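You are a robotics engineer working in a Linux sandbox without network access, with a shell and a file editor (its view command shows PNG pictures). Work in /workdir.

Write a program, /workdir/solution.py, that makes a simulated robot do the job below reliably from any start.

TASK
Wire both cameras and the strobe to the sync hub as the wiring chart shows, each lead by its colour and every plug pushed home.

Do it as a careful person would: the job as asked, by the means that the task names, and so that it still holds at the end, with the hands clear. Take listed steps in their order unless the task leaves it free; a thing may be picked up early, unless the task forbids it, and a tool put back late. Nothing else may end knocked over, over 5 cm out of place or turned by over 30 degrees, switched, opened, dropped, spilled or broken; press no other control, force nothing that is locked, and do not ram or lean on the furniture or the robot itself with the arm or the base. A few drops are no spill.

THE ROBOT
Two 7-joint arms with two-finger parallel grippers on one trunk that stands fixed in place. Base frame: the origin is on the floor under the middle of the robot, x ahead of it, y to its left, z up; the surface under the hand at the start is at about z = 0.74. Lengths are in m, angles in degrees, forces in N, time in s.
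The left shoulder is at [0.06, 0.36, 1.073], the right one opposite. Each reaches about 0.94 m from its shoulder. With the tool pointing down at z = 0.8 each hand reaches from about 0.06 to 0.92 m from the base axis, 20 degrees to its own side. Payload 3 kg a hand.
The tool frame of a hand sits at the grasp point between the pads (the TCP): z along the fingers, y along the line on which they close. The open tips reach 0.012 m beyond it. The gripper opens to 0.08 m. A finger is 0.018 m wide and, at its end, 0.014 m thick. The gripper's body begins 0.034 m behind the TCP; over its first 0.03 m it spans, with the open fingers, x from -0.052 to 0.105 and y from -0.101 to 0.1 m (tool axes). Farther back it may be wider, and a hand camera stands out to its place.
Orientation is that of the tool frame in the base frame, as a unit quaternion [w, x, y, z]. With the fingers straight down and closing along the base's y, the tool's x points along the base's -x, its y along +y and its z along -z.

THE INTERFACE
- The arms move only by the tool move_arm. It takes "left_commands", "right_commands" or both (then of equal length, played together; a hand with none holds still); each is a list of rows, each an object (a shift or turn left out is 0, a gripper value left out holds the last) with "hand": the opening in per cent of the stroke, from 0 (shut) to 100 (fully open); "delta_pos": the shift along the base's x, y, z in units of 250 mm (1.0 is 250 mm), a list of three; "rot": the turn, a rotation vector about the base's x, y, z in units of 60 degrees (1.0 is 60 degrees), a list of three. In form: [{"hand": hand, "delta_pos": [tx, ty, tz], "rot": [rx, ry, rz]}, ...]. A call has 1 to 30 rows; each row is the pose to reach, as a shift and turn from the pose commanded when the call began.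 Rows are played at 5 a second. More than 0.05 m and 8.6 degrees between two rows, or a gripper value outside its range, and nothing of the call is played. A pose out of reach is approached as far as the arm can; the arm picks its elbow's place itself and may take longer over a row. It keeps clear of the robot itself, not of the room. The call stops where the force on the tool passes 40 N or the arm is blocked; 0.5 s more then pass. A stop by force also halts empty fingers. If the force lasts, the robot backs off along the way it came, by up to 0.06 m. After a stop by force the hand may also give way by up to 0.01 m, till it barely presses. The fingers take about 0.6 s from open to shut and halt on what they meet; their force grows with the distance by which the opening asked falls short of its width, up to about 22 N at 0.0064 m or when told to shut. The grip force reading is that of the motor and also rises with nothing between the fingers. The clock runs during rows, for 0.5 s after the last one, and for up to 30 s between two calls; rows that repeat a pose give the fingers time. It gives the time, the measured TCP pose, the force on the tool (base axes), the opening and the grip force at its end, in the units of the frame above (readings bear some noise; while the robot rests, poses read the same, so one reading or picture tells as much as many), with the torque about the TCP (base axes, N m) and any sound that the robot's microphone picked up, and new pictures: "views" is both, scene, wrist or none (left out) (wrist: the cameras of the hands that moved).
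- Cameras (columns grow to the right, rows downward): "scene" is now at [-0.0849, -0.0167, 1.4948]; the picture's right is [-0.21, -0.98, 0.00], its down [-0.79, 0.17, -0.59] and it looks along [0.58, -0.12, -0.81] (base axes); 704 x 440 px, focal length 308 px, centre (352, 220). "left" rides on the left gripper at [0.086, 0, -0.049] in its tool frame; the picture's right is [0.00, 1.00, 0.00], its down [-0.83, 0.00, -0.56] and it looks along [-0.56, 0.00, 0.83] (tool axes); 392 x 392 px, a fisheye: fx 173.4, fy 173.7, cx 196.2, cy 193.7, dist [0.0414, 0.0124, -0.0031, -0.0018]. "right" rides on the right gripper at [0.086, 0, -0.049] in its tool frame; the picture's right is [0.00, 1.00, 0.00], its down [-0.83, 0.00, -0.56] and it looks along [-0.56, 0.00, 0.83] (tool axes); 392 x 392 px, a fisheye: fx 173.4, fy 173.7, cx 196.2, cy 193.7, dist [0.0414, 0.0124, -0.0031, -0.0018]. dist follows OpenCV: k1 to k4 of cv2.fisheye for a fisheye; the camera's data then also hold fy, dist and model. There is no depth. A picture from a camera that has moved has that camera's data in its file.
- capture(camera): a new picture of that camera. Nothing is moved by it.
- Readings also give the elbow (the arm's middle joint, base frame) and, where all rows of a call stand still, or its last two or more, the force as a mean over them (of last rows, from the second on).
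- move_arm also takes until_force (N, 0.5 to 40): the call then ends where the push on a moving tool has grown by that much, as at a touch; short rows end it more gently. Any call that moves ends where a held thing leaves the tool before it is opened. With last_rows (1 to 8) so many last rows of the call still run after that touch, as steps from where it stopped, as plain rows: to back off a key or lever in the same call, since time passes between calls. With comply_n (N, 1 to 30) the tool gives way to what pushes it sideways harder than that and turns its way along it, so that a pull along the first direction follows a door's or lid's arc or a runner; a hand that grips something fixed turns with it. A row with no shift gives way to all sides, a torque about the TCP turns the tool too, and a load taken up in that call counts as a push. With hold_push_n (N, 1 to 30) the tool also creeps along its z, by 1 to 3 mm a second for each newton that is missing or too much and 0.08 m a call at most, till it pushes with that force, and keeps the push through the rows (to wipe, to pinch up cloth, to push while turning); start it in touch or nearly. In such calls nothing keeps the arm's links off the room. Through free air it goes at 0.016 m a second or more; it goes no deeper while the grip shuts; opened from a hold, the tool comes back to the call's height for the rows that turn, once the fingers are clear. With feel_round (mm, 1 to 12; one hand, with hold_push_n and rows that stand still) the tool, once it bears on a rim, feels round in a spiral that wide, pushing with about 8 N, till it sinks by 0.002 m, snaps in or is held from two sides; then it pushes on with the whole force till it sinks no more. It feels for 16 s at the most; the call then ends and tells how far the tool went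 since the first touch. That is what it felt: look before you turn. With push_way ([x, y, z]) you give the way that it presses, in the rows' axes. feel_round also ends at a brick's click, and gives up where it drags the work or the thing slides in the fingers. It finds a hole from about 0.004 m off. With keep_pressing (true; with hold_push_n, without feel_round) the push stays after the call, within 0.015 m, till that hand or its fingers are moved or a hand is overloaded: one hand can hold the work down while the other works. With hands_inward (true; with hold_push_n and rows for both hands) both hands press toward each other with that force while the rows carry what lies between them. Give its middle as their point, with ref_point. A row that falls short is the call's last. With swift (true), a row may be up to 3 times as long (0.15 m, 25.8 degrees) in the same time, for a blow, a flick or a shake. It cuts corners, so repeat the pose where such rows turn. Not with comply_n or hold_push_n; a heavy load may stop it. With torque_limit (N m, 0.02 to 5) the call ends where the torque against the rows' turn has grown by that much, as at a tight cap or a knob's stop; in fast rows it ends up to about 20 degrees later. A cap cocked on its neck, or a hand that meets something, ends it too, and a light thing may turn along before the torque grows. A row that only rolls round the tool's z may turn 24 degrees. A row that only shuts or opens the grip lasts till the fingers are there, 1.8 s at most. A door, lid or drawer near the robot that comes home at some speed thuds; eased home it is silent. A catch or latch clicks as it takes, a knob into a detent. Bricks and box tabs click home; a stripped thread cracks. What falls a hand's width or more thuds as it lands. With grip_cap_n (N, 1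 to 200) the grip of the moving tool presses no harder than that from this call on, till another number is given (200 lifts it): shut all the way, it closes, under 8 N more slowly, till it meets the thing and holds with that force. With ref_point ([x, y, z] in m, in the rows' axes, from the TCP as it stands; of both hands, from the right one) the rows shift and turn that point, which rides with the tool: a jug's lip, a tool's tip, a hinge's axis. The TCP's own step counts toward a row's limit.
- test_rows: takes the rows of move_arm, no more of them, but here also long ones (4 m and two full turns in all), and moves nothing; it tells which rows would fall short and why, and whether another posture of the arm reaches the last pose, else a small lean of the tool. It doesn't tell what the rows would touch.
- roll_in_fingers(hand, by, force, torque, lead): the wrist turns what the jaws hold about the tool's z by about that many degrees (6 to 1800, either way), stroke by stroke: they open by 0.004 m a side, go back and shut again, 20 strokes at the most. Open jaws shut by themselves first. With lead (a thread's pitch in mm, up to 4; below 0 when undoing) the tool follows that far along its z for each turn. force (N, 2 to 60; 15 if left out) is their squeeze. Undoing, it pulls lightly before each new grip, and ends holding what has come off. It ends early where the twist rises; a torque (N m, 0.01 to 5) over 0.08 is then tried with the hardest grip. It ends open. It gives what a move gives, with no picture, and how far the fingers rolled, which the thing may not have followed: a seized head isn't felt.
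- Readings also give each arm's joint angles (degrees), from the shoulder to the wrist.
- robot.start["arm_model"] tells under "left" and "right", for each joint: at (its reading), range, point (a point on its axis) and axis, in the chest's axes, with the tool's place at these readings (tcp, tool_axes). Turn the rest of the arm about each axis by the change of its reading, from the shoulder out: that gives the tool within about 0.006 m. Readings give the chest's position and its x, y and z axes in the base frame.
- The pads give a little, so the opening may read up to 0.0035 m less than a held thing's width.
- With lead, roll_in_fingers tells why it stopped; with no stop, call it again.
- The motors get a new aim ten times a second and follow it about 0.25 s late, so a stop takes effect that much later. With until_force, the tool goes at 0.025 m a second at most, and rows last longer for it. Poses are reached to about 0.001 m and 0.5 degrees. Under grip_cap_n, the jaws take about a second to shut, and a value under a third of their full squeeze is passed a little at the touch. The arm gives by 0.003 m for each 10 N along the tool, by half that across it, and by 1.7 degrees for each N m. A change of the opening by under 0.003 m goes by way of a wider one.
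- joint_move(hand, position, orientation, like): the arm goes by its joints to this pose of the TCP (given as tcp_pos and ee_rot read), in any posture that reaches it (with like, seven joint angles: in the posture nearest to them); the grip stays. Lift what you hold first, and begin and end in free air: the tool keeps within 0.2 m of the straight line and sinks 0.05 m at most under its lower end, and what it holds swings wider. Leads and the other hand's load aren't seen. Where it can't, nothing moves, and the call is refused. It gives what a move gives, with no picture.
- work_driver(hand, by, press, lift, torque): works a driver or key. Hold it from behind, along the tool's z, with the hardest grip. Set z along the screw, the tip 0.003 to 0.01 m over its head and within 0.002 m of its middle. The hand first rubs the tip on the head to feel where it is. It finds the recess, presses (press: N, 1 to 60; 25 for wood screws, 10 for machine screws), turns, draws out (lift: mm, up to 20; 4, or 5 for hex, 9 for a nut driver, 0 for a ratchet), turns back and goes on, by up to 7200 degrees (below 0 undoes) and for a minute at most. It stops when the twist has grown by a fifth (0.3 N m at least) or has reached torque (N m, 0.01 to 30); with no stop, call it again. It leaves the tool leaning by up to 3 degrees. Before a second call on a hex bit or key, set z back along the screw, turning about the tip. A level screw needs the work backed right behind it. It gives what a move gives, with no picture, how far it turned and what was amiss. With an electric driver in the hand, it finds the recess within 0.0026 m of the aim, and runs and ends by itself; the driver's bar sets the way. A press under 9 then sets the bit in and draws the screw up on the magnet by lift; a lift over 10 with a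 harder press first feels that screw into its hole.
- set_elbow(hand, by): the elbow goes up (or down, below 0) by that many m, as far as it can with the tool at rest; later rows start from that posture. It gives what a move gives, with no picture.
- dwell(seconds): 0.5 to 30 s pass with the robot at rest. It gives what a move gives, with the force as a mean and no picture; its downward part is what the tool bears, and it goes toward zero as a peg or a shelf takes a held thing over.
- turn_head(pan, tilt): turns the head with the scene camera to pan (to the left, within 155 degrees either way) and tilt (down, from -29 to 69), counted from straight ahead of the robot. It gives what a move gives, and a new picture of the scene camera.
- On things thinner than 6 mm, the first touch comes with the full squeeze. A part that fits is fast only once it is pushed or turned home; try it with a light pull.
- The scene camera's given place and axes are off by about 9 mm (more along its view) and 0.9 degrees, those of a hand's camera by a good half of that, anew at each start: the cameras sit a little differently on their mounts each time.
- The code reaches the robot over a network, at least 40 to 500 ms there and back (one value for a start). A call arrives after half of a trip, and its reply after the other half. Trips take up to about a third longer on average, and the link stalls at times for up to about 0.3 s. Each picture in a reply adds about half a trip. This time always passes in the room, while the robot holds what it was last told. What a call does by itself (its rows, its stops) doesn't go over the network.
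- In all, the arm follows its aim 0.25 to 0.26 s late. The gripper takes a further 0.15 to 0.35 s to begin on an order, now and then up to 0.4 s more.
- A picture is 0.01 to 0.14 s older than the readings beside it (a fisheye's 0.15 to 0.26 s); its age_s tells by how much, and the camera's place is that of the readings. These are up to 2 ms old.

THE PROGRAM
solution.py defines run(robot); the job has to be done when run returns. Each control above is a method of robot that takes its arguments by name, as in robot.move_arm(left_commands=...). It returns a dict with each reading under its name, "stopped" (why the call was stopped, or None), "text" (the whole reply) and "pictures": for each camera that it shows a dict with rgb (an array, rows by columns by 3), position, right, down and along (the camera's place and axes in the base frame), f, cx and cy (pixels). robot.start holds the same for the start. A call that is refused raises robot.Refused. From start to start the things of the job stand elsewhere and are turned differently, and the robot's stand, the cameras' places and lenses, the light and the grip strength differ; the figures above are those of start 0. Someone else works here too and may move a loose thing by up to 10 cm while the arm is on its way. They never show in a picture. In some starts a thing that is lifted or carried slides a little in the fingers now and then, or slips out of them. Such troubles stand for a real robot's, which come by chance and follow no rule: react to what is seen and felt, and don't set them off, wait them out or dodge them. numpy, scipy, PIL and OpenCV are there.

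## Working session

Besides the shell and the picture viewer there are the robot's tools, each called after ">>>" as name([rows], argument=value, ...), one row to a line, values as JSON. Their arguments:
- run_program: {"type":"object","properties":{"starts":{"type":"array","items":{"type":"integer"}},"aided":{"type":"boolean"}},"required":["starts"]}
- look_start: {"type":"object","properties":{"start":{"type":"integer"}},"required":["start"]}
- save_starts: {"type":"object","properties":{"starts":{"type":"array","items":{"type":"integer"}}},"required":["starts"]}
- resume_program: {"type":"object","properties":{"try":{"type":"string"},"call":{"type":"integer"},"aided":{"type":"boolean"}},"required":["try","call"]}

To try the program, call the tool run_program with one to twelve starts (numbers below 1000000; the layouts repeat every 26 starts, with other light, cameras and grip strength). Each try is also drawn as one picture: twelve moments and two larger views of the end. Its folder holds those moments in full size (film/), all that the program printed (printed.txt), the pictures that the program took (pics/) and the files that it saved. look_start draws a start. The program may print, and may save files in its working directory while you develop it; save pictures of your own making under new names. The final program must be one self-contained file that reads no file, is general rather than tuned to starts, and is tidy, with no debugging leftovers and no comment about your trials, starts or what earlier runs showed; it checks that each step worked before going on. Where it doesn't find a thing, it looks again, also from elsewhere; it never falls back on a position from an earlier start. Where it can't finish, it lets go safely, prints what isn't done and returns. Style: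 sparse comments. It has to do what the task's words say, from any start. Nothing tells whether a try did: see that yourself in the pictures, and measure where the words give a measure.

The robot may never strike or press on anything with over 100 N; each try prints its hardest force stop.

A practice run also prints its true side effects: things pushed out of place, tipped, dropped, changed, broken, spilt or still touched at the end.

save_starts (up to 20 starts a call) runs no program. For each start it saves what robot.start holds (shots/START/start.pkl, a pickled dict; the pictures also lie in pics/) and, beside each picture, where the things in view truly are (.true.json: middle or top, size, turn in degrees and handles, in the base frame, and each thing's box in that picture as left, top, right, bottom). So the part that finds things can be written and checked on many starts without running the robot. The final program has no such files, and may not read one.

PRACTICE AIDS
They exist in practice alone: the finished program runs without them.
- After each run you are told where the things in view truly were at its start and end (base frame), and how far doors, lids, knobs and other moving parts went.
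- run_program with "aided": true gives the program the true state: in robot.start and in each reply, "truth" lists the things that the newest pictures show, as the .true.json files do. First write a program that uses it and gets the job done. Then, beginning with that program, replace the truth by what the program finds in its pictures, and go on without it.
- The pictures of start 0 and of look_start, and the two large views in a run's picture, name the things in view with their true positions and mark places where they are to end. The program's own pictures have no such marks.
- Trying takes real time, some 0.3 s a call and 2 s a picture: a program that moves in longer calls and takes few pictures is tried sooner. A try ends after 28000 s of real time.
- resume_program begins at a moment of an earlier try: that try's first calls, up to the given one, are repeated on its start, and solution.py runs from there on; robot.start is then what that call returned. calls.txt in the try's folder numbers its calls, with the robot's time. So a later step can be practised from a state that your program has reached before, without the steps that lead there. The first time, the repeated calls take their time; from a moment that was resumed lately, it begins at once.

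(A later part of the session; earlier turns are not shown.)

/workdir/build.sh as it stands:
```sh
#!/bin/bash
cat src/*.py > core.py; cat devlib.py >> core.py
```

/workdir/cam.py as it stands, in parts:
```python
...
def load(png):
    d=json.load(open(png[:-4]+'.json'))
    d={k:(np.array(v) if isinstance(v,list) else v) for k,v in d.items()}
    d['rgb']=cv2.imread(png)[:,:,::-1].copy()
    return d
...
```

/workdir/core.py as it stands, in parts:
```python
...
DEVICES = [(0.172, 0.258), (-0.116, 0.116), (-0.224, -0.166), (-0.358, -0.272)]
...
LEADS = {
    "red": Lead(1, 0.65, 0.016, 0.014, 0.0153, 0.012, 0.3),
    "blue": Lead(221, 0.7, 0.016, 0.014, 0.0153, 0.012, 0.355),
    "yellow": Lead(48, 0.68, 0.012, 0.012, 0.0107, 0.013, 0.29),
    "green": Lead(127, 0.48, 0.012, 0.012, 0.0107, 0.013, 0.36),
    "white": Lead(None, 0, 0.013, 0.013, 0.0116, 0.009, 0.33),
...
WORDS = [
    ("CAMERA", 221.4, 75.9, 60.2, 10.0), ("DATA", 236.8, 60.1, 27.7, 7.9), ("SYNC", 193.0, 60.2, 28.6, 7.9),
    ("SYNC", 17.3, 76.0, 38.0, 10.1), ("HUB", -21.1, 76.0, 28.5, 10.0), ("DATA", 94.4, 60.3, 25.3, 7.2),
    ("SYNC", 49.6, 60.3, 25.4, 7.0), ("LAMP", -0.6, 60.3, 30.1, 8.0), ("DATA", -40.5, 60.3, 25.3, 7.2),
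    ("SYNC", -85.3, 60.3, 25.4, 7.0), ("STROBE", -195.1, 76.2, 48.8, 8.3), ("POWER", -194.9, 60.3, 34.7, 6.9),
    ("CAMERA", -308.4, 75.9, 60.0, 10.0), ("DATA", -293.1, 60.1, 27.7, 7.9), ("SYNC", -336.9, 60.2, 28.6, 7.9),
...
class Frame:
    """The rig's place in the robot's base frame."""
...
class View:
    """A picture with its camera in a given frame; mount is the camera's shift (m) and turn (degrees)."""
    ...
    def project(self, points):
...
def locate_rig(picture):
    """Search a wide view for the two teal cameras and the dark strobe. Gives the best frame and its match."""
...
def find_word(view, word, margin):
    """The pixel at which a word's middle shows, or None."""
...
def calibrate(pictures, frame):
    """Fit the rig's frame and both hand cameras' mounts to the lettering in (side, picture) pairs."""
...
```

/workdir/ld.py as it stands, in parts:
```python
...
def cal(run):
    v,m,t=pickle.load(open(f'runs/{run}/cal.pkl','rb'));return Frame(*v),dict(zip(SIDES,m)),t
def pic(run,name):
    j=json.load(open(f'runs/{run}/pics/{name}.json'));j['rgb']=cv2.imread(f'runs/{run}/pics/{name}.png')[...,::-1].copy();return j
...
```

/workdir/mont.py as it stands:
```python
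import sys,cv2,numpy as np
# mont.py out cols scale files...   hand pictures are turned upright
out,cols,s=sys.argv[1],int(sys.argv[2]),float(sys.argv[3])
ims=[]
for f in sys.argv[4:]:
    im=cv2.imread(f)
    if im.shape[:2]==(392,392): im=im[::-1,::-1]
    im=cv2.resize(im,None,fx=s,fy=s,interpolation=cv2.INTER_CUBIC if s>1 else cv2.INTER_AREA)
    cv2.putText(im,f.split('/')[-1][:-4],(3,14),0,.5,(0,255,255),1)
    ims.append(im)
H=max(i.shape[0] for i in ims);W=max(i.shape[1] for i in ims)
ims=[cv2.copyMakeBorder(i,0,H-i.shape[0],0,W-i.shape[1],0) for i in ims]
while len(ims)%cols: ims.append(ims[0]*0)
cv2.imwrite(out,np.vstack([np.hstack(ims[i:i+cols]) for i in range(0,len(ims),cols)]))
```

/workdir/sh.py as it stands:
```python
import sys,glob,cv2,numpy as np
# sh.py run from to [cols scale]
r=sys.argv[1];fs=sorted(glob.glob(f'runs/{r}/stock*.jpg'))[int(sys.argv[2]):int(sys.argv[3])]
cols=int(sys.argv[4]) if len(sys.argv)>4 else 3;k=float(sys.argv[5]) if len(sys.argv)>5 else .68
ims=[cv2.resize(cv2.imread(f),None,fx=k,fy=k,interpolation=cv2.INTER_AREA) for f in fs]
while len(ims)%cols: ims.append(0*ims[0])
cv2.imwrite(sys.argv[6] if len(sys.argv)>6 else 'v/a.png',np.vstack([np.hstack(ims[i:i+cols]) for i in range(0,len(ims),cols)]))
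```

```bash
cd /workdir && cat src/g_job.py; cat devhook.py
```

```text
# The job

class Job:
    def __init__(self, robot):
        self.robot = robot
        self.arms = [Arm(robot, side) for side in SIDES]
        self.sockets = None
        self.tapes = None
        self.layout = None
        self.felt = {}
        self.pressed = set()
        self.attempts = []
        self.setbacks = dict.fromkeys(LEADS, 0)
        self.snag_force = 6

    # Looking

    def survey(self):
        """Find the rig and the chart with the head camera, then measure the rig with both hands."""
        for arm in self.arms:
            arm.park()
        for pan, tilt in ((0, 50), (12, 44), (-12, 44), (0, 58)):
            picture = self.robot.turn_head(pan=pan, tilt=tilt)["pictures"]["scene"]
            frame, match = locate_rig(picture)
            try:
                if match < 0.35:
                    raise Trouble("the devices are not in view")
                self.sockets = read_chart(picture, frame)
                frame, mounts = calibrate([entry for arm in self.arms for entry in self.scan_faces(arm, frame)], frame)
            except Trouble as trouble:
                print(f"Looking again: {trouble}.")
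                continue
            for arm in self.arms:
                arm.frame, arm.mount = frame, mounts[arm.side]
            return
        raise Trouble("the devices or the chart were not found")

    def scan_faces(self, arm, frame):
        arm.frame = frame
        views = [(-0.055, 0.03, 0, 8), (-0.07, 0, 45, 5), (-0.055, -0.12, 0, 8), (-0.07, -0.03, -45, 5),
                 (-0.1, -0.06, -85, 0)]
        arm.jump(hand_pose([-0.11, LOOKOUTS[arm.side], 0.19], 0))
        pictures = []
        for x, outward, yaw, tilt in views:
            arm.move(hand_pose([x, LOOKOUTS[arm.side] + arm.sign * outward, 0.12], arm.sign * yaw, tilt), hold=2)
            pictures.append((arm.side, arm.look().picture))
        arm.move(shifted(arm.pose, 0.05 * Z))
        arm.park()
        return pictures

    def look_from(self, x, outward=0.0):
        """Both hands' views from above the bench."""
        for arm in sorted(self.arms, key=lambda arm: arm.pose.point[2]):
            arm.jump(hand_pose([x, LOOKOUTS[arm.side] + arm.sign * outward, 0.19], 0, -4))
        views = [arm.look() for arm in self.arms]
        if self.tapes is None:
            self.tapes = Map([Sighting(view) for view in views], height=0).tapes()
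        return [Sighting(view, self.tapes) for view in views]

    def take_stock(self):
        sightings = self.look_from(-0.125)
        layout = Layout(self.sockets, self.arms[0].frame, sightings)
        if not layout.find_plugs(sightings, [Map(sightings)], self.felt):
            sightings = self.look_from(-0.04, -0.02)
            maps = [Map(sightings, high=(DEVICE_DEPTH, 0.39), height=floor + 0.007) for floor in (0, DEVICE_HEIGHT)]
            layout.find_plugs(sightings, maps, self.felt)
        layout.trace_cables()
        self.layout = layout

    # Choosing

    def tried(self, what, point, radius=0.04):
        return sum(name == what and np.linalg.norm(point - place) < radius for name, place in self.attempts)

    def order(self):
        """The unfinished leads: a started one first, then those on top and with the fewest others in their way."""
        def cost(colour):
            if layout.seated(colour):
                return self.setbacks[colour] - 5
            keep_out = layout.keep_out(colour)
            in_way = sum(layout.intruding_part(other, keep_out) is not None
                         for other in layout.untouched() if other != colour)
            depth = -np.median(np.append(layout.courses[colour][:, 0], -0.3))
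            return self.setbacks[colour] + 4 * layout.burden(colour) + in_way + 10 * depth

        layout = self.layout
        return sorted(filter(layout.vacant, LEADS), key=cost)

    def steps(self, colour):
        """What could be done next to get a lead wired, as (action, plug or spot, ...), the most promising first."""
        layout, loops = self.layout, self.layout.keep_out()
        ranked = [(-2, self.move_closer, plug) for plug in layout.loose_plugs() if plug.point[2] > DEVICE_HEIGHT]
        for other in layout.untouched():
            keep_out = loops if other == colour else layout.keep_out(colour)
            spot = layout.intruding_part(other, keep_out)
            if spot is not None:
                ranked.append((1.5 * layout.burden(other) + 3 * spot[0], self.draw_out, Plug(other, spot, 0), keep_out))
        zone = 0 * loops if layout.seated(colour) else loops
        for plug in layout.loose[colour]:
            if grasps(plug, layout.filled):
                cost = 4.2 + 25 * layout.crowding(plug) + layout.aftermath(plug)
                ranked += [(cost, self.plug_in, plug), (cost + 3.5, self.move_closer, plug),
                           (9 - 4 * layout.cramped(plug.point) * (not layout.seated(colour)), self.draw_out, plug, zone)]
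            else:
                ranked.append((1 + plug.point[0], self.draw_out, plug, zone))
        if len(layout.loose[colour]) < len(layout.vacant(colour)) and len(layout.courses[colour]):
            ranked.append((3, self.draw_out, Plug(colour, layout.courses[colour][-1], 0), zone))
        ranked.sort(key=lambda step: step[0] + 3 * self.tried((step[1], step[2].colour), step[2].point, 0.025))
        return [step[1:] for step in ranked]

    def take_route(self, routes, grip):
        """Of (poses, label) pairs, choose the one that an arm follows best and go to its start."""
        plans = [(*arm.plan(poses), arm, poses, label) for arm in self.arms for poses, label in routes]
        for _, joints, arm, poses, label in sorted((plan for plan in plans if plan[0] < np.inf), key=lambda plan: plan[0]):
            with suppress(Unfeasible):
                for other in self.arms:
                    if other is not arm:
                        other.park()
                arm.jump(poses[0], joints)
                arm.grip = grip
                return arm, poses, label
        raise Unfeasible

    # Handling

    def set_down(self, arm, pose, what, slack=0.003):
        """Lower the fingers gently round something."""
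        above = at_height(pose, max(pose.point[2] + 0.018, 0.06))
        arm.move(at_height(pose, max(arm.pose.point[2], above.point[2])), above, step=0.03, hold=1)
        heights = [*np.linspace(0.018, 0.006, 5), *np.linspace(0.004, 0, 6)]
        if arm.move(*[shifted(pose, height * Z) for height in heights], step=0.005, until_force=3):
            if arm.pose.point[2] > pose.point[2] + slack:
                raise Trouble(f"something is in the way at {what}")
            arm.move(shifted(arm.pose, 0.0005 * Z))

    def shut_on(self, arm, colour):
        arm.move(grip=0, hold=2)
        if abs(arm.opening - LEADS[colour].grip) > 0.0012:
            raise Trouble(f"the fingers do not hold the {colour} plug squarely")

    def check_hold(self, arm, width):
        if arm.opening < 0.4 * width:
            raise Trouble("the lead slipped out of the fingers")

    def carry(self, arm, route):
        """Take what the hand holds along a route; if the lead catches, put it back."""
        origin, held = arm.pose, arm.opening
        stopped = arm.move(*route, step=0.02, until_force=self.snag_force)
        self.check_hold(arm, held)
        if stopped:
            self.snag_force = min(self.snag_force + 2, 12)
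            self.lay_down(arm, origin)
            raise Trouble("the lead is caught")

    def lay_down(self, arm, pose):
        height = max(arm.pose.point[2], pose.point[2] + 0.03)
        arm.move(at_height(arm.pose, height), at_height(pose, height), step=0.02, until_force=15)
        descent = [at_height(arm.pose, pose.point[2] + height) for height in (0.006, 0.004, 0.003, 0.002, 0.001)]
        arm.move(*descent, step=0.004, until_force=3)
        self.let_go(arm)

    def let_go(self, arm, opening=0.014):
        """Open and rise clear of the devices."""
        arm.move(grip=min(max(arm.opening + FINGER_PLAY, arm.grip, opening), STROKE), hold=2)
        above = at_height(arm.pose, max(arm.pose.point[2] + 0.02, 0.115))
        arm.move(above, hover(above), step=0.03)

    def carry_route(self, plug, grasp, goal):
        """Hand poses that lift a plug and bring it over goal, turning it the way that keeps its cable uncurled."""
        natural = 90 * self.layout.side(plug)
        chord = natural + wrap(bearing(plug.point - self.layout.other_end(plug)) - natural)
        heading = chord + wrap(plug.heading - chord)
        height = max(plug.point[2] + 0.025, 0.066)
        stops = [plug.point * [1, 1, 0] + height * Z, goal.point * [1, 1, 0] + 0.066 * Z]
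        if plug.point[2] > DEVICE_HEIGHT:
            stops.insert(1, np.array([-0.11, plug.point[1], height]))
        shares = np.linspace(0, 1, 7)
        points = np.array([np.interp(shares, np.linspace(0, 1, len(stops)), line) for line in np.transpose(stops)]).T
        return [grasp.pose(Plug(plug.colour, point, heading + share * (goal.heading - heading), plug.pitch * (share == 0)))
                for point, share in zip(points, shares)]

    def fetch(self, plug, goal):
        """Take a plug and bring it over a goal pose. Gives the arm and its grasp."""
        routes = []
        for grasp in grasps(plug, self.layout.filled):
            pose = grasp.pose(plug)
            routes.append(([hover(pose), *close_views(pose), pose, *self.carry_route(plug, grasp, goal),
                            grasp.pose(goal), shifted(grasp.pose(goal), 0.03 * X)], grasp.flipped))
        arm, poses, flipped = self.take_route(routes, LEADS[plug.colour].width + FINGER_PLAY)
        sightings = []
        for pose in poses[1:3]:
            arm.move(pose, hold=2)
            sightings.append(Sighting(arm.look(), self.tapes))
        plug = sight_plug(plug, sightings)
        maps = [Map([sighting], plug.point - 0.05, plug.point + 0.05, plug.point[2] - 0.003) for sighting in sightings]
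        for nearby in maps:
            nearby.add_tips(self.layout.loose_plugs(but=plug.colour))
        grasp = self.grip_plug(arm, plug, flipped, maps)
        self.carry(arm, self.carry_route(plug, grasp, goal))
        return arm, grasp

    def grip_plug(self, arm, plug, flipped, maps):
        """Shut the fingers on a plug where they have most room, over a cable that lies beside it. Gives the grasp."""
        def clutter(pose):
            prints = finger_prints(pose, LEADS[plug.colour].width, FINGER_PLAY)
            return np.array([nearby.read(prints, obstacles(plug.colour)) for nearby in maps])

        def cost(grasp):
            pose = grasp.pose(plug)
            return clutter(pose).mean() + 5 * abs(grasp.offset[0] + 0.004) + 0.1 * self.tried("grip", pose.point, 0.003)

        choices = [grasp for along in (-0.004, -0.01, 0.0) for grasp in grasps(plug, self.layout.filled, along)
                   if grasp.flipped == flipped]
        if not choices:
            raise Trouble(f"there is no room to take the {plug.colour} plug")
        grasp = min(choices, key=cost)
        pose = grasp.pose(plug)
        self.attempts.append(("grip", pose.point))
        if np.percentile(clutter(pose), 93, axis=1).max() > 0.5:
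            pose = shifted(pose, 0.0022 * Z)
        self.set_down(arm, pose, f"the {plug.colour} plug")
        self.shut_on(arm, plug.colour)
        return grasp._replace(offset=(arm.pose.point - plug.point) @ plug.axes * [1, 0, 1])

    def plug_in(self, plug):
        y = self.layout.socket_for(plug)
        seated = socket_plug(plug.colour, y)
        before = seated._replace(point=seated.point - (LEADS[plug.colour].tip + 0.012) * X)
        arm, grasp = self.fetch(plug, before)
        self.felt.setdefault(y, y)
        if not self.push_home(arm, grasp.pose(before), grasp.pose(seated)):
            arm.move(shifted(grasp.pose(before), -0.01 * X), step=0.005, until_force=15)
            self.lay_down(arm, grasp.pose(self.layout.free_place(before, y)))
            raise Trouble(f"the {plug.colour} plug did not go home")
        self.felt[y], self.snag_force = arm.pose.point[1], 6
        self.let_go(arm)
        print(f"A {plug.colour} plug is in its socket.")

    def push_home(self, arm, before, seat):
        """Feel a held plug into its socket and tell whether it has latched."""
        held = arm.opening
        if arm.move(before, step=0.01, until_force=self.snag_force):
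            return False
        self.check_hold(arm, held)
        arm.move(shifted(seat, 0.003 * X), step=0.003, until_force=6)
        snapped = arm.heard_snap
        for width in (4, 7):
            self.check_hold(arm, held)
            if arm.press(4, feel_round=width) or snapped:
                return True
        self.check_hold(arm, held)
        if abs(arm.pose.point[0] - seat.point[0]) > 0.004:
            return False
        return arm.move(shifted(arm.pose, -0.003 * X), step=0.0003, until_force=5)

    def press_again(self, plug):
        """Take a plug in its socket and push it fully home, as a tug on its lead may have eased it out."""
        y = plug.point[1]
        plug = socket_plug(plug.colour, self.felt[y])
        poses = [Grasp(flipped, 8, np.array([-0.009, 0, 0.008])).pose(plug) for flipped in (False, True)]
        routes = [([hover(pose), at_height(pose, 0.13), pose, shifted(pose, 0.01 * X)], pose) for pose in poses]
        arm, _, pose = self.take_route(routes, LEADS[plug.colour].width + FINGER_PLAY + 0.003)
        self.set_down(arm, pose, f"the {plug.colour} plug")
        self.shut_on(arm, plug.colour)
        arm.press(8)
        if arm.pose.point[0] - pose.point[0] < 0.002:
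            self.pressed.add(y)
        self.let_go(arm)

    def move_plug(self, plug, goal):
        arm, grasp = self.fetch(plug, goal)
        self.lay_down(arm, grasp.pose(goal))

    def move_closer(self, plug):
        """Lay a plug down on the open bench nearer to its socket, where another grasp or arm can take it."""
        y = self.layout.socket_for(plug)
        turned = plug._replace(heading=60.0 * self.layout.side(plug))
        for share in (1, 0.6, 0.3):
            with suppress(Unfeasible):
                return self.move_plug(plug, self.layout.free_place(turned, plug.point[1] + share * (y - plug.point[1])))
        raise Unfeasible

    # Drawing leads out of the way

    def draw_out(self, spot, keep_out):
        """Bring a part of a lead onto the open bench, outside a zone, by whichever hold does that best."""
        options = [*self.plug_options(spot, keep_out), *self.pinch_options(spot, keep_out),
                   *self.rake_options(spot, keep_out)]
        for _, action, *details in sorted(options, key=lambda option: option[0])[:24]:
            with suppress(Unfeasible):
                return action(*details)
        raise Unfeasible

    def hold_cost(self, colour, point):
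        """The drawbacks of taking hold of a lead at a point; inside a finished loop it would hook that."""
        hooking = 0 if self.layout.seated(colour) else 4 * ramp(intrusion(point, self.layout.keep_out()), 0, 0.02)
        return hooking + 3 * self.layout.cramped(point) + self.tried("hold", point, 0.02)

    def plug_options(self, spot, keep_out):
        layout, course = self.layout, self.layout.courses[spot.colour]
        for plug in layout.loose[spot.colour]:
            if len(course) > 20 and grasps(plug, layout.filled):
                cost, shift = layout.best_move(spot, nearest_index(course, plug.point), keep_out)
                point = (plug.point + shift) * [1, 1, 0] + LEADS[plug.colour].height / 2 * Z
                cost += 0.3 + 25 * layout.crowding(plug) + self.hold_cost(plug.colour, plug.point)
                yield cost, self.move_plug, plug, Plug(plug.colour, point, 90.0 * layout.side(plug))

    def pinch_options(self, spot, keep_out):
        layout, colour = self.layout, spot.colour
        for index, along in layout.holds(colour)[::4]:
            point = layout.courses[colour][index]
            cost, shift = layout.best_move(spot, index, keep_out)
            cost += self.hold_cost(colour, point)
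            for pose, opening, skew in filter(None, [pinch_pose(point, along + flip, layout.filled) for flip in (0, 180)]):
                swept = patch(pose, np.linspace(-0.012, 0.012, 7), np.linspace(-1, 1, 31) * (opening / 2 + 0.016))
                risk = 30 * layout.bench.read(swept, obstacles(colour)).mean() + (skew / 55) ** 2
                risk += 3 * ramp(distances(swept, layout.other_cables(colour)).min(), 0.005, 0.001)
                risk += 30 * layout.bench.read(finger_prints(pose, opening + 0.002), [colour]).mean()
                down = Pose(pose.point + shift + (0.035 if layout.seated(colour) else 0.018) * Z, turn(Z, -skew) @ pose.axes)
                if clearance(down, RELEASE, layout.filled) > 0.004:
                    yield cost + risk, self.pinch, colour, pose, opening, down

    def rake_options(self, spot, keep_out):
        layout, colour = self.layout, spot.colour
        for index, _ in layout.holds(colour):
            point, choices = layout.courses[colour][index], []
            if point[0] < -0.07 or intrusion(point, layout.keep_out()) > 0:
                continue
            for behind in (0.009, 0.011, 0.013, 0.015, 0.018):
                pose = tip_pose(point + behind * X, 0, 16)
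                if clearance(pose, 0, layout.filled) > 0.002:
                    room = min(clearance(shifted(pose, side * Y), 0, layout.filled) for side in (-0.005, 0.005))
                    clutter = layout.bench.read(finger_prints(pose, 0), obstacles(colour)).mean()
                    choices.append((1 + 150 * (0.018 - behind) + 200 * max(0.003 - room, 0) + 30 * clutter, pose))
            if choices:
                risk, pose = min(choices, key=lambda choice: choice[0])
                cost, shift = layout.best_move(spot, index, keep_out, grid([-0.1, -0.12, -0.14], point[1:2], point[2]))
                yield cost + risk + self.hold_cost(colour, point), self.rake, colour, pose, shift

    def pinch(self, colour, pose, opening, down):
        """Take a cable between the fingertips and put it elsewhere.

        It is let go just above the bench and with a wide opening, so that it cannot catch behind a pad.
        """
        lifted = shifted(pose, 0.04 * Z)
        over = at_height(down, lifted.point[2])
        share = ramp(-0.11, lifted.point[0], min(over.point[0], lifted.point[0] - 0.001))
        clear = shifted(lifted, share * (over.point - lifted.point))
        way = [lifted, clear, Pose(clear.point, down.axes), over, down]
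        arm, poses, _ = self.take_route([([hover(pose), at_height(pose, 0.11), pose, *way], None)], opening)
        self.attempts.append(("hold", pose.point))
        arm.move(poses[1], hold=2)
        centred = centre_on_cable(pose, colour, Sighting(arm.look(), self.tapes))
        self.set_down(arm, centred if clearance(centred, opening, self.layout.filled) > 0.002 else pose,
                      f"the {colour} cable", slack=0.006)
        arm.move(grip=0, hold=3)
        if not 0.001 < arm.opening < CABLE + 0.001:
            raise Trouble(f"the fingers do not hold just the {colour} cable")
        self.carry(arm, way)
        self.let_go(arm, RELEASE)

    def rake(self, colour, pose, pull):
        """Set the shut fingertips behind a cable that runs close to the devices and pull it away from them."""
        arm, poses, _ = self.take_route([([hover(pose), at_height(pose, 0.11), pose, shifted(pose, pull)], None)], 0)
        self.attempts.append(("hold", pose.point))
        arm.move(poses[1])
        self.set_down(arm, shifted(pose, -0.0005 * Z), f"the {colour} cable", slack=0.006)
        arm.move(shifted(arm.pose, pull), step=0.01, until_force=self.snag_force)
        arm.move(shifted(arm.pose, 0.004 * X + 0.004 * Z))
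        self.let_go(arm)

    # The whole

    def attempt(self, action, plug, *details):
        """Carry out an action, recovering from a setback. False if it cannot even be planned."""
        try:
            action(plug, *details)
        except Unfeasible:
            return False
        except Trouble as trouble:
            print(f"Setback: {trouble}.")
            self.setbacks[plug.colour] += 1
            self.clear_hands()
        self.attempts.append(((action, plug.colour), plug.point))
        return True

    def clear_hands(self):
        for arm, _ in product(self.arms, range(3)):
            if arm.pose.point[2] < 0.14:
                with suppress(Trouble):
                    self.let_go(arm)

    def work(self):
        self.survey()
        for _ in range(STEP_LIMIT):
            self.take_stock()
            if len(self.layout.filled & self.pressed) == 10:
                return
            if len(self.layout.filled) == 10:
                for plug in sorted(sum(map(self.layout.seated, LEADS), []), key=lambda plug: plug.point[1]):
                    if plug.point[1] not in self.pressed:
                        self.attempt(self.press_again, plug)
            elif any(self.attempt(*step) for colour in self.order() for step in self.steps(colour)):
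                self.pressed.clear()
            else:
                raise Trouble("no way is found to go on")
        raise Trouble("too many setbacks")


def run(robot):
    job = Job(robot)
    try:
        job.work()
    except Trouble as trouble:
        print(f"Giving up: {trouble}.")
    job.clear_hands()
    for arm in job.arms:
        with suppress(Trouble):
            arm.park()
    undone = [colour for colour in LEADS if job.layout is None or job.layout.vacant(colour)]
    print(f"Not wired: {', '.join(undone)}." if undone else "All five leads are wired.")


# ---- dev hook
import time as _time, traceback as _tb
np.set_printoptions(precision=4,suppress=True,linewidth=170)
_S={'truth':[], 'n':0, 'clock':0,'log':open('log.txt','w'),'dump':[]}
def _log(*a):
    print(f"[{_S['n']} t={_S['clock']:.0f}]",*a,file=_S['log'],flush=True)
class _Proxy:
    def __init__(s,r): s._r=r;s.start=r.start;s.Refused=r.Refused
    def __getattr__(s,name):
        f=getattr(s._r,name)
        def g(**k):
            r=f(**k);_S['n']+=1
            _S['clock']=r.get('clock',_S['clock'])
            if r.get('truth'): _S['truth']=r['truth']
            if r.get('stopped') and 'as was asked' not in r['stopped'] and 'it sank' not in r['stopped']: _log('   stopped',name,r['stopped'][:150])
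            for line in r['text'].split('\n'):
                if any(w in line for w in('heard',)): _log('   text',line[:260])
            return r
        return g
def _lastpic():
    import glob
    return max([f[5:-4] for f in glob.glob('pics/*.png')],default='',key=lambda s:(int(s.split('_')[0]),s))
def _near(col,pt,frame):
    T=[t for t in true_plugs({'truth':_S['truth']},frame) if t[0]==col]
    return min(T,key=lambda t:np.linalg.norm(t[1]-pt)) if T else None
def _fmt(a):
    if isinstance(a,Plug): return f"<{a.colour} {a.point} h{a.heading:.0f} p{a.pitch:.0f} s{a.score:.2f}>"
    if isinstance(a,Arm): return a.side
    if isinstance(a,Grasp): return f"G(f{int(a.flipped)} l{a.lean} {a.offset})"
    if isinstance(a,Pose): return f"P({a.point} yaw{bearing(-a.axes[:,0]):.0f})"
    if isinstance(a,(list,tuple)): return '['+' '.join(map(_fmt,a[:6]))+']'
    if isinstance(a,(Sighting,Map,np.ndarray)): return '.'
    return str(a)[:60]
def _flush():
    if 'im' in _S: label(_S['im'],_S['txt']);cv2.imwrite(f"stock{_S['k']:02d}.jpg",_S['im'][...,::-1])
_li=Layout.__init__
def _l(self,a,b,S): _S['S']=S;_li(self,a,b,S)
Layout.__init__=_l
def _wrap(name):
    f=getattr(Job,name)
    def g(self,*a,**k):
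        t=_time.process_time()
        if name not in('take_stock','shut_on','set_down','carry','push_home','grip_plug'): _log(name,*map(_fmt,a))
        if name=='set_down': cv2.circle(_S['im'],px(a[1].point),5,(0,0,0),2);_S['acts'][-1].append(('down',tuple(a[1])))
        if name=='lay_down': cv2.drawMarker(_S['im'],px(a[1].point),(0,0,0),0,12,2);_S['acts'][-1].append(('lay',tuple(a[1])))
        if name=='pinch': cv2.drawMarker(_S['im'],px(a[3].point),(0,0,0),1,10,1)
        if name in('pinch','rake','move_plug'): _S['txt']+=' '+name[0];_S['acts'][-1].append((name,))
        if name in('draw_out','plug_in','move_closer'):
            _S['txt']+=f' {name[:4]}:{a[0].colour[0]}';cv2.circle(_S['im'],px(a[0].point),8,(255,255,255),1);_S['acts'][-1].append((name,a[0].colour))
            if name=='draw_out': drawzone(_S['im'],a[1])
        try: r=f(self,*a,**k)
        except Unfeasible as e: _S['txt']+='x';_log('  unfeasible',name,e,f'{_time.process_time()-t:.1f}s');raise
        except Trouble as e:
            if not getattr(e,'seen',0): _log('  TROUBLE',name,e,*([a[0].side,a[0].opening,_fmt(a[0].pose),'F',a[0].force.round(1),a[0].joints] if a and isinstance(a[0],Arm) else []),*[_fmt(x) for x in a[1:2] if isinstance(x,Pose)],'pic',_lastpic())
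            if not getattr(e,'seen',0): _S['txt']+=' !'+str(e)[:40]
            e.seen=1;raise
        if name=='take_stock':
            _flush();_S['k']=_S.get('k',-1)+1;L=self.layout;_S['im']=drawstock(_S['S'],L);_S['txt']=f"{_S['k']} "
            _S.setdefault('courses',[]).append(L.courses);_S.setdefault('acts',[]).append([])
            pickle.dump((_S['courses'],_S['acts']),open('courses.pkl','wb'))
            _log('STOCK',_S['k'],'home',len(L.filled),f'{_time.process_time()-t:.1f}s','pic',_lastpic())
            for c,ps in L.loose.items():
                for p in ps:
                    n=_near(c,p.point,self.arms[0].frame)
                    _log('    ',_fmt(p),'' if n is None else f'err {1000*(p.point-n[1]).round(4)} {wrap(p.heading-n[2]):.0f}')
                if len(ps)<len(L.vacant(c)): _log('     MISSING',c)
        if name=='set_down' and 'cable' in a[2]: _log('  down',a[0].side,_fmt(a[1]),'open',round(a[0].opening,4),'off',(1000*(a[0].pose.point-a[1].point)).round(1))
        if name=='grip_plug': _log('  gripped',a[0].side,a[0].opening,_fmt(r))
        if name=='push_home': _log('  push',r,'off',(1000*(a[0].pose.point-a[2].point)).round(1),'open',a[0].opening)
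        return r
    g.__name__=name
    setattr(Job,name,g)
for _n in 'take_stock plug_in move_closer draw_out rake pinch move_plug grip_plug push_home lay_down press_again shut_on set_down carry'.split():
    if hasattr(Job,_n): _wrap(_n)
_sight=sight_plug
def sight_plug(expected,sightings,*a,**k):
    fr=_S['job'].arms[0].frame
    n=_near(expected.colour,expected.point,fr)
    _S['dump'].append((tuple(expected),[(pack(s.view.picture),s.view.position,s.view.axes) for s in sightings],n,_S['job'].tapes))
    pickle.dump(_S['dump'],open('closes.pkl','wb'))
    p=_sight(expected,sightings,*a,**k)
    if n: _log('  sight',_fmt(p),'err(along,across,up)',(1000*(p.point-n[1])@turn(Z,n[2])).round(1),f'h {wrap(p.heading-n[2]):.1f} p {p.pitch-n[3]:.1f}')
    else: _log('  sight',_fmt(p))
    return p
_centre=centre_on_cable
def centre_on_cable(pose,*a):
    p=_centre(pose,*a);_log('  centred by',(1000*(p.point-pose.point)).round(1));return p
_move=Arm.move
def _m(self,*p,**k):
    q=self.joints
    try: return _move(self,*p,**k)
    except Trouble as e:
        if 'short' in str(e): _log('  SHORT',_fmt(self.pose),_fmt(p[-1]),q,self.joints,self.reading['text'][:300].replace('\n',' | '))
        raise
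Arm.move=_m
_press=Arm.press
def _p(self,rows,**k):
    p=self.pose;r=_press(self,rows,**k);_log('   press',k,r,(1000*(self.pose.point-p.point)).round(1));return r
Arm.press=_p
_init=Job.__init__
def _i(self,robot): _init(self,robot);_S['job']=self
Job.__init__=_i
_run=run
def run(robot):
    try: _run(_Proxy(robot))
    except Exception: _log(_tb.format_exc());print(_tb.format_exc()[-600:])
    _flush();j=_S['job'];pickle.dump((j.arms[0].frame.values,[a.mount for a in j.arms],j.tapes),open('cal.pkl','wb'))
    T=true_plugs(robot.capture(camera='scene'),j.arms[0].frame)
    for t in sorted(T,key=lambda t:-t[1][1]): _log('FINAL',t[0],(1000*t[1]).round(1),round(t[2]),round(t[3]))
    _log('END')
```

```bash
cd /workdir && python sh.py 023_start18 8 17 3 0.6 v/b.png
```

```text
(no output)
```

View /workdir/v/b.png

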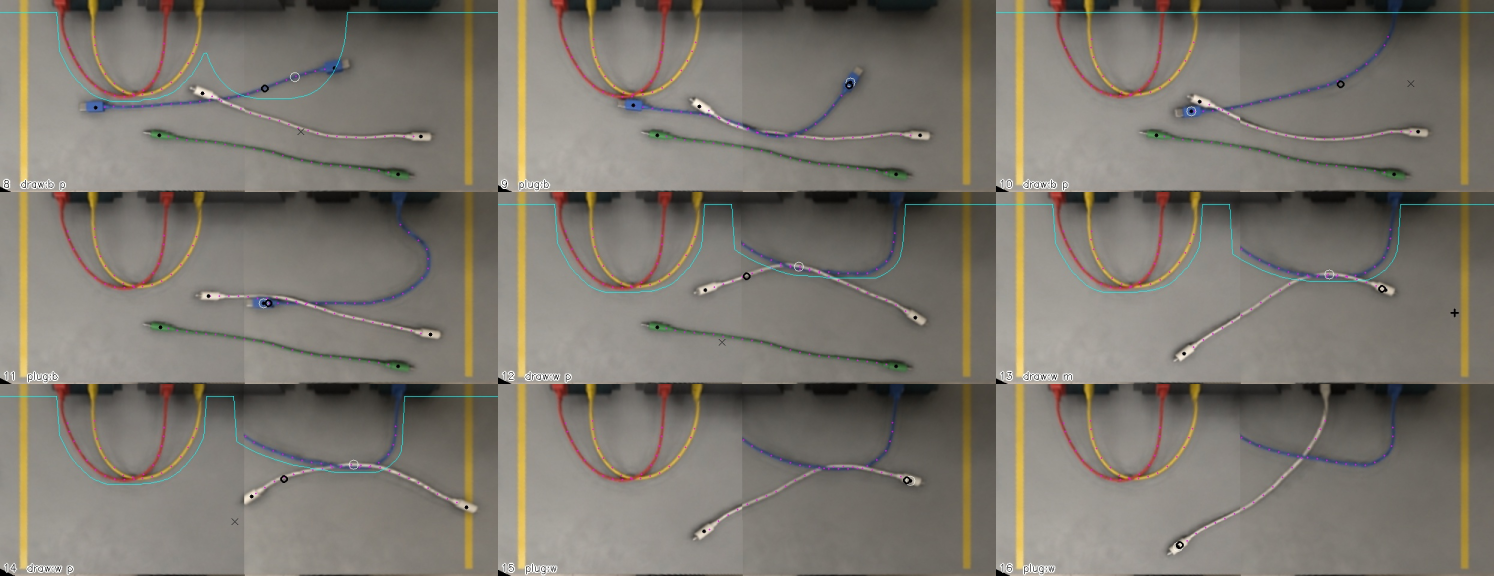

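```bash
cd /workdir && ls runs/023_start4/pics | head -30; cat runs/023_start4/printed.txt | head; cat ld.py; python mont.py v/a.png 4 0.9 $(ls runs/023_start4/pics/*.png | head -14 | grep -v scene | tail -10)
```

```text
000_left.json
000_left.png
000_right.json
000_right.png
000_scene.json
000_scene.png
003_scene.json
003_scene.png
007_left.json
007_left.png
009_left.json
009_left.png
011_left.json
011_left.png
014_left.json
014_left.png
016_left.json
016_left.png
023_right.json
023_right.png
025_right.json
025_right.png
027_right.json
027_right.png
030_right.json
030_right.png
032_right.json
032_right.png
036_scene.json
036_scene.png
Looking again: the devices' lettering is not seen well enough.
Looking again: the devices' lettering is not seen well enough.
Looking again: the devices' lettering is not seen well enough.
Looking again: the devices' lettering is not seen well enough.
Giving up: the devices or the chart were not found.
Not wired: red, blue, yellow, green, white.
from core import *
import json,glob
def cal(run):
    v,m,t=pickle.load(open(f'runs/{run}/cal.pkl','rb'));return Frame(*v),dict(zip(SIDES,m)),t
def pic(run,name):
    j=json.load(open(f'runs/{run}/pics/{name}.json'));j['rgb']=cv2.imread(f'runs/{run}/pics/{name}.png')[...,::-1].copy();return j
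def view(run,name):
    f,m,t=cal(run);return View(pic(run,name),f,m[name.split('_')[1]])
```

View /workdir/v/a.png

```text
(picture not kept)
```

```bash
cd /workdir && ./build.sh && cat > t24.py <<'E'
from ld import *
import core,sys,os
run=sys.argv[1]
names=sorted(os.path.basename(f)[:-4] for f in glob.glob(f'runs/{run}/pics/*.png'))
names=[n for n in names if not n.startswith('000')]
sc=names[0];fr,m=locate_rig(pic(run,sc));print(fr.values,m)
P=[(n.split('_')[1],pic(run,n)) for n in names[1:11]]
_f=core.find_word
cnt={}
def fw(view,word,margin):
    r=_f(view,word,margin);cnt[margin]=cnt.get(margin,0)+(r is not None);return r
core.find_word=fw
_ls=core.least_squares
def ls(*a,**k):
    r=_ls(*a,**k);print(cnt,len(r.fun),np.median(np.abs(r.fun)).round(3),r.x.round(4));return r
core.least_squares=ls
np.set_printoptions(suppress=True,linewidth=200)
try: print(calibrate(P,fr))
except Trouble as e: print(e)
E
python t24.py 023_start4; python t24.py 023_start8; ls shots | head -40; grep -o '"name": "sync hub[^}]*' shots/4/pics/*scene.true.json | head -2
```

```text
[0.688 0.002 0.74  0.5  ] 0.7414101794362068
{0.022: 0} 16 0.0 [0.688 0.002 0.74  0.5   0.    0.    0.    0.    0.    0.    0.    0.    0.    0.    0.    0.   ]
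{0.022: 0, 0.008: 0} 16 0.0 [0.688 0.002 0.74  0.5   0.    0.    0.    0.    0.    0.    0.    0.    0.    0.    0.    0.   ]
{0.022: 0, 0.008: 0, 0.002: 0} 16 0.0 [0.688 0.002 0.74  0.5   0.    0.    0.    0.    0.    0.    0.    0.    0.    0.    0.    0.   ]
the devices' lettering is not seen well enough
[0.596 0.106 0.74  0.   ] 0.683404415845871
{0.022: 88} 108 0.096 [ 0.5952  0.0985  0.74   -0.0029 -0.0015  0.0005 -0.0098 -0.2622 -0.2817  0.2977  0.002   0.0043  0.0047 -0.0087  0.3724  0.3369]
{0.022: 88, 0.008: 46} 108 0.085 [ 0.5952  0.0984  0.74   -0.0341 -0.0015  0.0006 -0.0098 -0.2476 -0.3141  0.3404  0.0022  0.0043  0.0048 -0.0302  0.2976  0.3761]
{0.022: 88, 0.008: 46, 0.002: 46} 108 0.075 [ 0.5952  0.0984  0.74   -0.0268 -0.0015  0.0005 -0.0098 -0.2608 -0.321   0.34    0.0023  0.0043  0.0048 -0.0381  0.2828  0.3814]
(<core.Frame object at 0x7f5738766030>, {'left': array([-0.00147682,  0.00050719, -0.00984002, -0.26077605, -0.32095788,  0.34004388]), 'right': array([ 0.00225302,  0.00425863,  0.00475179, -0.03808028,  0.28283848,  0.38137199])})
0
1
10
11
12
13
14
15
16
17
18
19
2
20
21
22
23
24
25
26
27
3
31
4
5
6
7
8
9
```

```bash
cd /workdir && python - <<'E'
import json,glob
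for s in (4,8):
    f=glob.glob(f'shots/{s}/pics/*scene*true.json')[0]
    j=json.load(open(f))
    T=j if isinstance(j,list) else j.get('things',j)
    for t in T:
        if any(w in json.dumps(t).lower() for w in('hub','camera a','camera b','strobe')): print(s,json.dumps(t)[:250])
E
cat > t25.py <<'E'
from ld import *
import sys
run=sys.argv[1]
p=pic(run,'003_scene');fr,m=locate_rig(p);v=View(p,fr)
im=cv2.resize(p['rgb'],None,fx=2,fy=2,interpolation=cv2.INTER_CUBIC)
for lo,hi in DEVICES:
    for q in ([[0,lo,0],[0,hi,0],[0,hi,.085],[0,lo,.085]],[[0,lo,.085],[0,hi,.085],[.062,hi,.085],[.062,lo,.085]]):
        cv2.polylines(im,[np.int32(2*v.project(np.array(q))+.5)],True,(255,0,0),1)
cv2.imwrite('v/a.png',im[...,::-1])
E
python t25.py 023_start4
```

```text
(no output)
```

View /workdir/v/a.png

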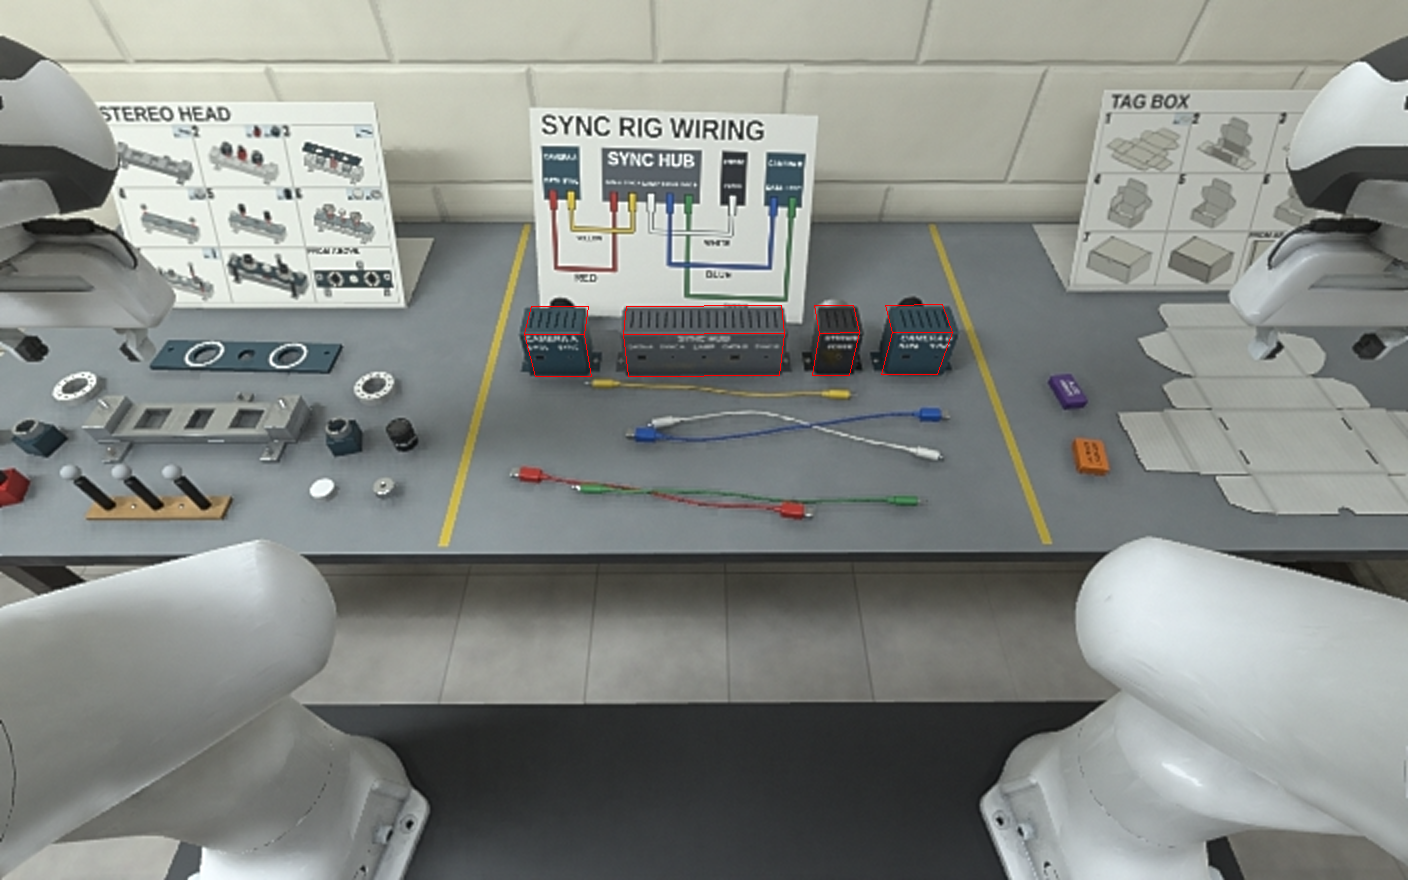

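```bash
cd /workdir && cat > t26.py <<'E'
from ld import *
import core,sys,os,time
np.set_printoptions(suppress=True,linewidth=200,precision=4)
run=sys.argv[1]
names=sorted(os.path.basename(f)[:-4] for f in glob.glob(f'runs/{run}/pics/*.png'))
names=[n for n in names if not n.startswith('000')]
fr,m=locate_rig(pic(run,names[0]))
P=[(n.split('_')[1],pic(run,n)) for n in names[1:11]]
t=time.time()
for dx in np.arange(-0.06,0.061,0.012):
    print(round(dx,3),[sum(find_word(View(p,Frame(*(fr.values+[dx,dy,0,0]))),w,0.022) is not None for s,p in P[::3] for w in WORDS) for dy in (-0.045,-0.03,-0.015,0,0.015,0.03,0.045)])
print(time.time()-t)
E
python t26.py 023_start4
cat > t27.py <<'E'
from ld import *
import os
np.set_printoptions(suppress=True,linewidth=200,precision=1)
seen=set()
for run in sorted(glob.glob('runs/02*')+glob.glob('runs/01*'))[::-1]:
    run=os.path.basename(run);s=run.split('start')[-1]
    if s in seen or not os.path.exists(f'runs/{run}/cal.pkl') or not os.path.exists(f'runs/{run}/pics/003_scene.png'): continue
    seen.add(s)
    fr,m=locate_rig(pic(run,'003_scene'));f,mo,t=cal(run)
    print(run,(f.values-fr.values)*[1000,1000,1000,1],round(m,2),1000*mo['left'][:3],mo['left'][3:],1000*mo['right'][:3],mo['right'][3:])
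E
python t27.py
```

```text
-0.06 [0, 0, 0, 0, 0, 0, 1]
-0.048 [0, 5, 13, 14, 12, 1, 0]
-0.036 [0, 4, 12, 14, 7, 0, 0]
-0.024 [0, 2, 5, 5, 3, 0, 0]
-0.012 [0, 0, 0, 0, 0, 0, 0]
-0.0 [0, 0, 0, 0, 0, 0, 0]
0.012 [0, 0, 0, 0, 0, 0, 0]
0.024 [0, 0, 0, 0, 0, 0, 0]
0.036 [0, 0, 0, 0, 0, 0, 0]
0.048 [0, 0, 0, 0, 0, 0, 0]
0.06 [0, 0, 0, 0, 0, 0, 0]
20.708268404006958
023_start4 [ 0.   0.   0.  -0.5] 0.74 [0. 0. 0.] [0. 0. 0.] [0. 0. 0.] [0. 0. 0.]
023_start22 [-10.5 -12.6  -0.   -0.1] 0.68 [-0.3  3.9  1. ] [-0.   0.8  0.1] [ 2.9 -2.1 -2.5] [ 0.1 -0.7 -0.1]
023_start20 [-13.4  -9.6   0.    1.1] 0.74 [2.5 2.9 0.1] [-0.4  0.5  0.3] [0.1 1.7 5. ] [-0.7  0.5 -0. ]
023_start18 [ -4.6 -24.   -0.1  -1.1] 0.71 [ 1.6 -0.8  0.9] [-0.8  0.2  0. ] [0.7 0.6 3.8] [-0.3  0.7 -0.1]
023_start15 [  5.1 -12.1  -0.1  -0.1] 0.71 [0.1 3.  1.4] [ 0.1  0.1 -0.4] [ 2.3 -5.6  0.8] [ 0.  -0.1  0.5]
023_start12 [ 2.7 -5.5  0.   0.1] 0.66 [ 3.6  2.4 12.4] [-0.  -0.5 -0.1] [1.8 2.8 5. ] [-0.2 -0.2  0.1]
023_start11 [-13.5  -4.4  -0.1   0.5] 0.62 [ 2.2 -4.   8. ] [-0.3  0.  -0.4] [ 0.6 -2.7  2.1] [-0.3 -0.2  0. ]
023_start10 [-21.4  -3.6  -0.1   0.5] 0.67 [6.4 3.2 4.2] [ 0.1 -0.2  0.2] [-1.5  4.3  4.7] [ 0.3  0.2 -0.5]
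023_start0 [-5.4 15.6 -0.1  0. ] 0.67 [ 1.   1.2 -6.1] [-0.3  0.4 -0. ] [-0.1 -2.3 -3.1] [-0.7 -0.2 -0. ]
021_start5 [ 6.6  4.9 -0.   0.6] 0.73 [ 0.   2.4 -5.6] [-0.1 -0.2  0.2] [ 2.6 -2.3 10.1] [-0.1  0.2  0.1]
021_start3 [  1.4 -14.    0.   -1.6] 0.67 [ 5.3  0.7 -0.9] [-0.2 -0.5  0.3] [ 4.8  0.5 13. ] [ 0.1 -0.1  0.1]
021_start24 [-10.9  -6.3  -0.1  -0.1] 0.65 [ 0.3 -2.8  6.2] [-0.6 -0.1  0.4] [ 1.7 -5.4  1.3] [ 0.1 -0.2 -0.2]
021_start2 [-1.5  4.6 -0.  -0.4] 0.54 [-4.4  0.4  8.9] [-0.2 -0.  -0.2] [0.1 6.3 5.8] [-0.3  0.5 -0.1]
021_start19 [ 0.9 -4.2 -0.   0.5] 0.7 [-3.1  3.3  4.5] [-0.1 -0.4  0.4] [ 0.6  0.3 -3.7] [-0.3 -0.4  0.2]
021_start14 [-1.4 12.   0.  -0.4] 0.72 [-1.3 -6.3  8.5] [-0.1  0.9  0.6] [ 0.5 -4.4 -7.7] [-0.2 -0.   0.1]
021_start13 [-23.4   3.    0.1   2. ] 0.67 [1.9 3.  1.7] [-0.3  0.2 -0.2] [ 2.4  3.4 -5.5] [-0.5  0.  -0.5]
021_start1 [12.5 18.3 -0.1  0.6] 0.67 [-2.1  0.7  2.7] [ 0.2  0.2 -0.5] [  3.8  -3.  -10.6] [-0.1 -0.7 -0.6]
020_start17 [-12.8  -6.2  -0.1   0.5] 0.78 [ 0.2 -2.3 -6.4] [-0.3  0.  -0.3] [ 3.8 -2.5 -7.7] [-0.2  0.2 -0.3]
016_start6 [ 3.3 -6.6 -1.2  0.4] 0.72 [ 4.5 -4.  -1.1] [0.6 0.  0.2] [1.1 1.9 0.9] [ 0.3 -0.6  0.2]
016_start23 [-21.    7.4  -1.8   0.9] 0.74 [ 3.3 -0.8  6.2] [-0.3 -0.2 -0.3] [5.7 1.7 3.6] [-0.3  0.1  0.6]
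016_start21 [11.  -8.6  0.6 -0.5] 0.68 [-1.  -0.7  7.4] [-0.5 -0.1  0.4] [ 2.9 -0.6  2.5] [0.5 0.1 0.1]
016_start16 [-18.5   1.7  -0.3  -0.6] 0.67 [-1.3 -2.6 -1.9] [-0.3 -0.1  0.1] [ 0.9 -2.1  8.9] [-0.2  0.4  0.1]
```

```bash
cd /workdir && cat ed.py && cat > t28.py <<'E'
from ld import *
import os
np.set_printoptions(suppress=True,linewidth=200,precision=3)
n={}
for f in sorted(glob.glob('runs/02*/courses.pkl')):
    C,A=pickle.load(open(f,'rb'))
    for k in range(len(C)-1):
        acts=[a for a in A[k] if a[0] in('draw_out','plug_in','move_closer')]
        if not acts: continue
        kind=acts[-1][0]+':'+([a[0] for a in A[k] if a[0] in('pinch','rake','move_plug')]or[''])[-1];col=acts[-1][1]
        n[kind]=n.get(kind,0)+1
        for c in LEADS:
            a,b=C[k][c],C[k+1][c]
            if len(a)<20: continue
            da=-a[:,0].min();db=-b[:,0].min() if len(b)>=20 else 9
            if db>0.262 and db-da>0.008: print(f.split('/')[1],k,kind,col,'SELF' if c==col else 'other '+c,round(da,3),round(db,3))
print(n)
E
python t28.py
```

```text
def sub(path, old, new):
    s=open(path).read(); assert s.count(old)==1,(path,old,s.count(old)); open(path,'w').write(s.replace(old,new))
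def between(path, a, b, new):
    s=open(path).read(); i=s.index(a); j=s.index(b,i) if b else len(s); open(path,'w').write(s[:i]+new+s[j:])
A,B,C,D,E,F,G=[f'src/{n}.py' for n in 'a_base b_rig c_leads d_arms e_hand f_layout g_job'.split()];H='devhook.py'
020_start22 1 draw_out: yellow other white 0.23 0.271
020_start22 4 draw_out: white other red 0.265 0.281
020_start22 4 draw_out: white SELF 0.159 0.282
020_start22 12 plug_in: red other white 0.274 0.288
020_start24 10 draw_out: green other blue 0.138 0.264
020_start24 11 draw_out: white SELF 0.241 0.266
020_start5 2 draw_out: white other yellow 0.292 0.308
020_start5 4 draw_out: blue other white 0.232 0.272
021_start1 14 draw_out:pinch blue SELF 0.258 0.268
021_start12 4 draw_out:pinch blue other red 0.266 0.276
021_start12 4 draw_out:pinch blue other white 0.252 0.277
021_start12 13 draw_out:rake green SELF 0.14 9
021_start19 0 draw_out:pinch white SELF 0.139 0.266
021_start19 1 draw_out:pinch yellow SELF 0.071 0.284
021_start19 2 plug_in: red other white 0.262 0.29
021_start2 3 draw_out:pinch blue other yellow 0.254 0.27
021_start2 15 draw_out:pinch red SELF 0.232 0.272
021_start20 0 draw_out:pinch yellow other red 0.264 9
021_start20 0 draw_out:pinch yellow SELF 0.072 0.307
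021_start20 2 draw_out:pinch yellow SELF 0.25 0.266
021_start24 6 draw_out:pinch blue other yellow 0.248 0.294
021_start24 6 draw_out:pinch blue other white 0.168 0.28
021_start5 10 plug_in: red other white 0.234 0.268
021_start5 12 draw_out:pinch green SELF 0.166 0.264
021_start5 15 draw_out:pinch white SELF 0.214 0.264
023_start15 12 plug_in: green other red 0.244 0.262
023_start18 12 draw_out:pinch white other green 0.27 9
023_start9 11 plug_in: green other red 0.261 0.271
{'draw_out:': 57, 'plug_in:': 267, 'draw_out:rake': 15, 'move_closer:': 1, 'draw_out:pinch': 145, 'draw_out:move_plug': 17, 'move_closer:move_plug': 2, 'plug_in:move_plug': 1}
```

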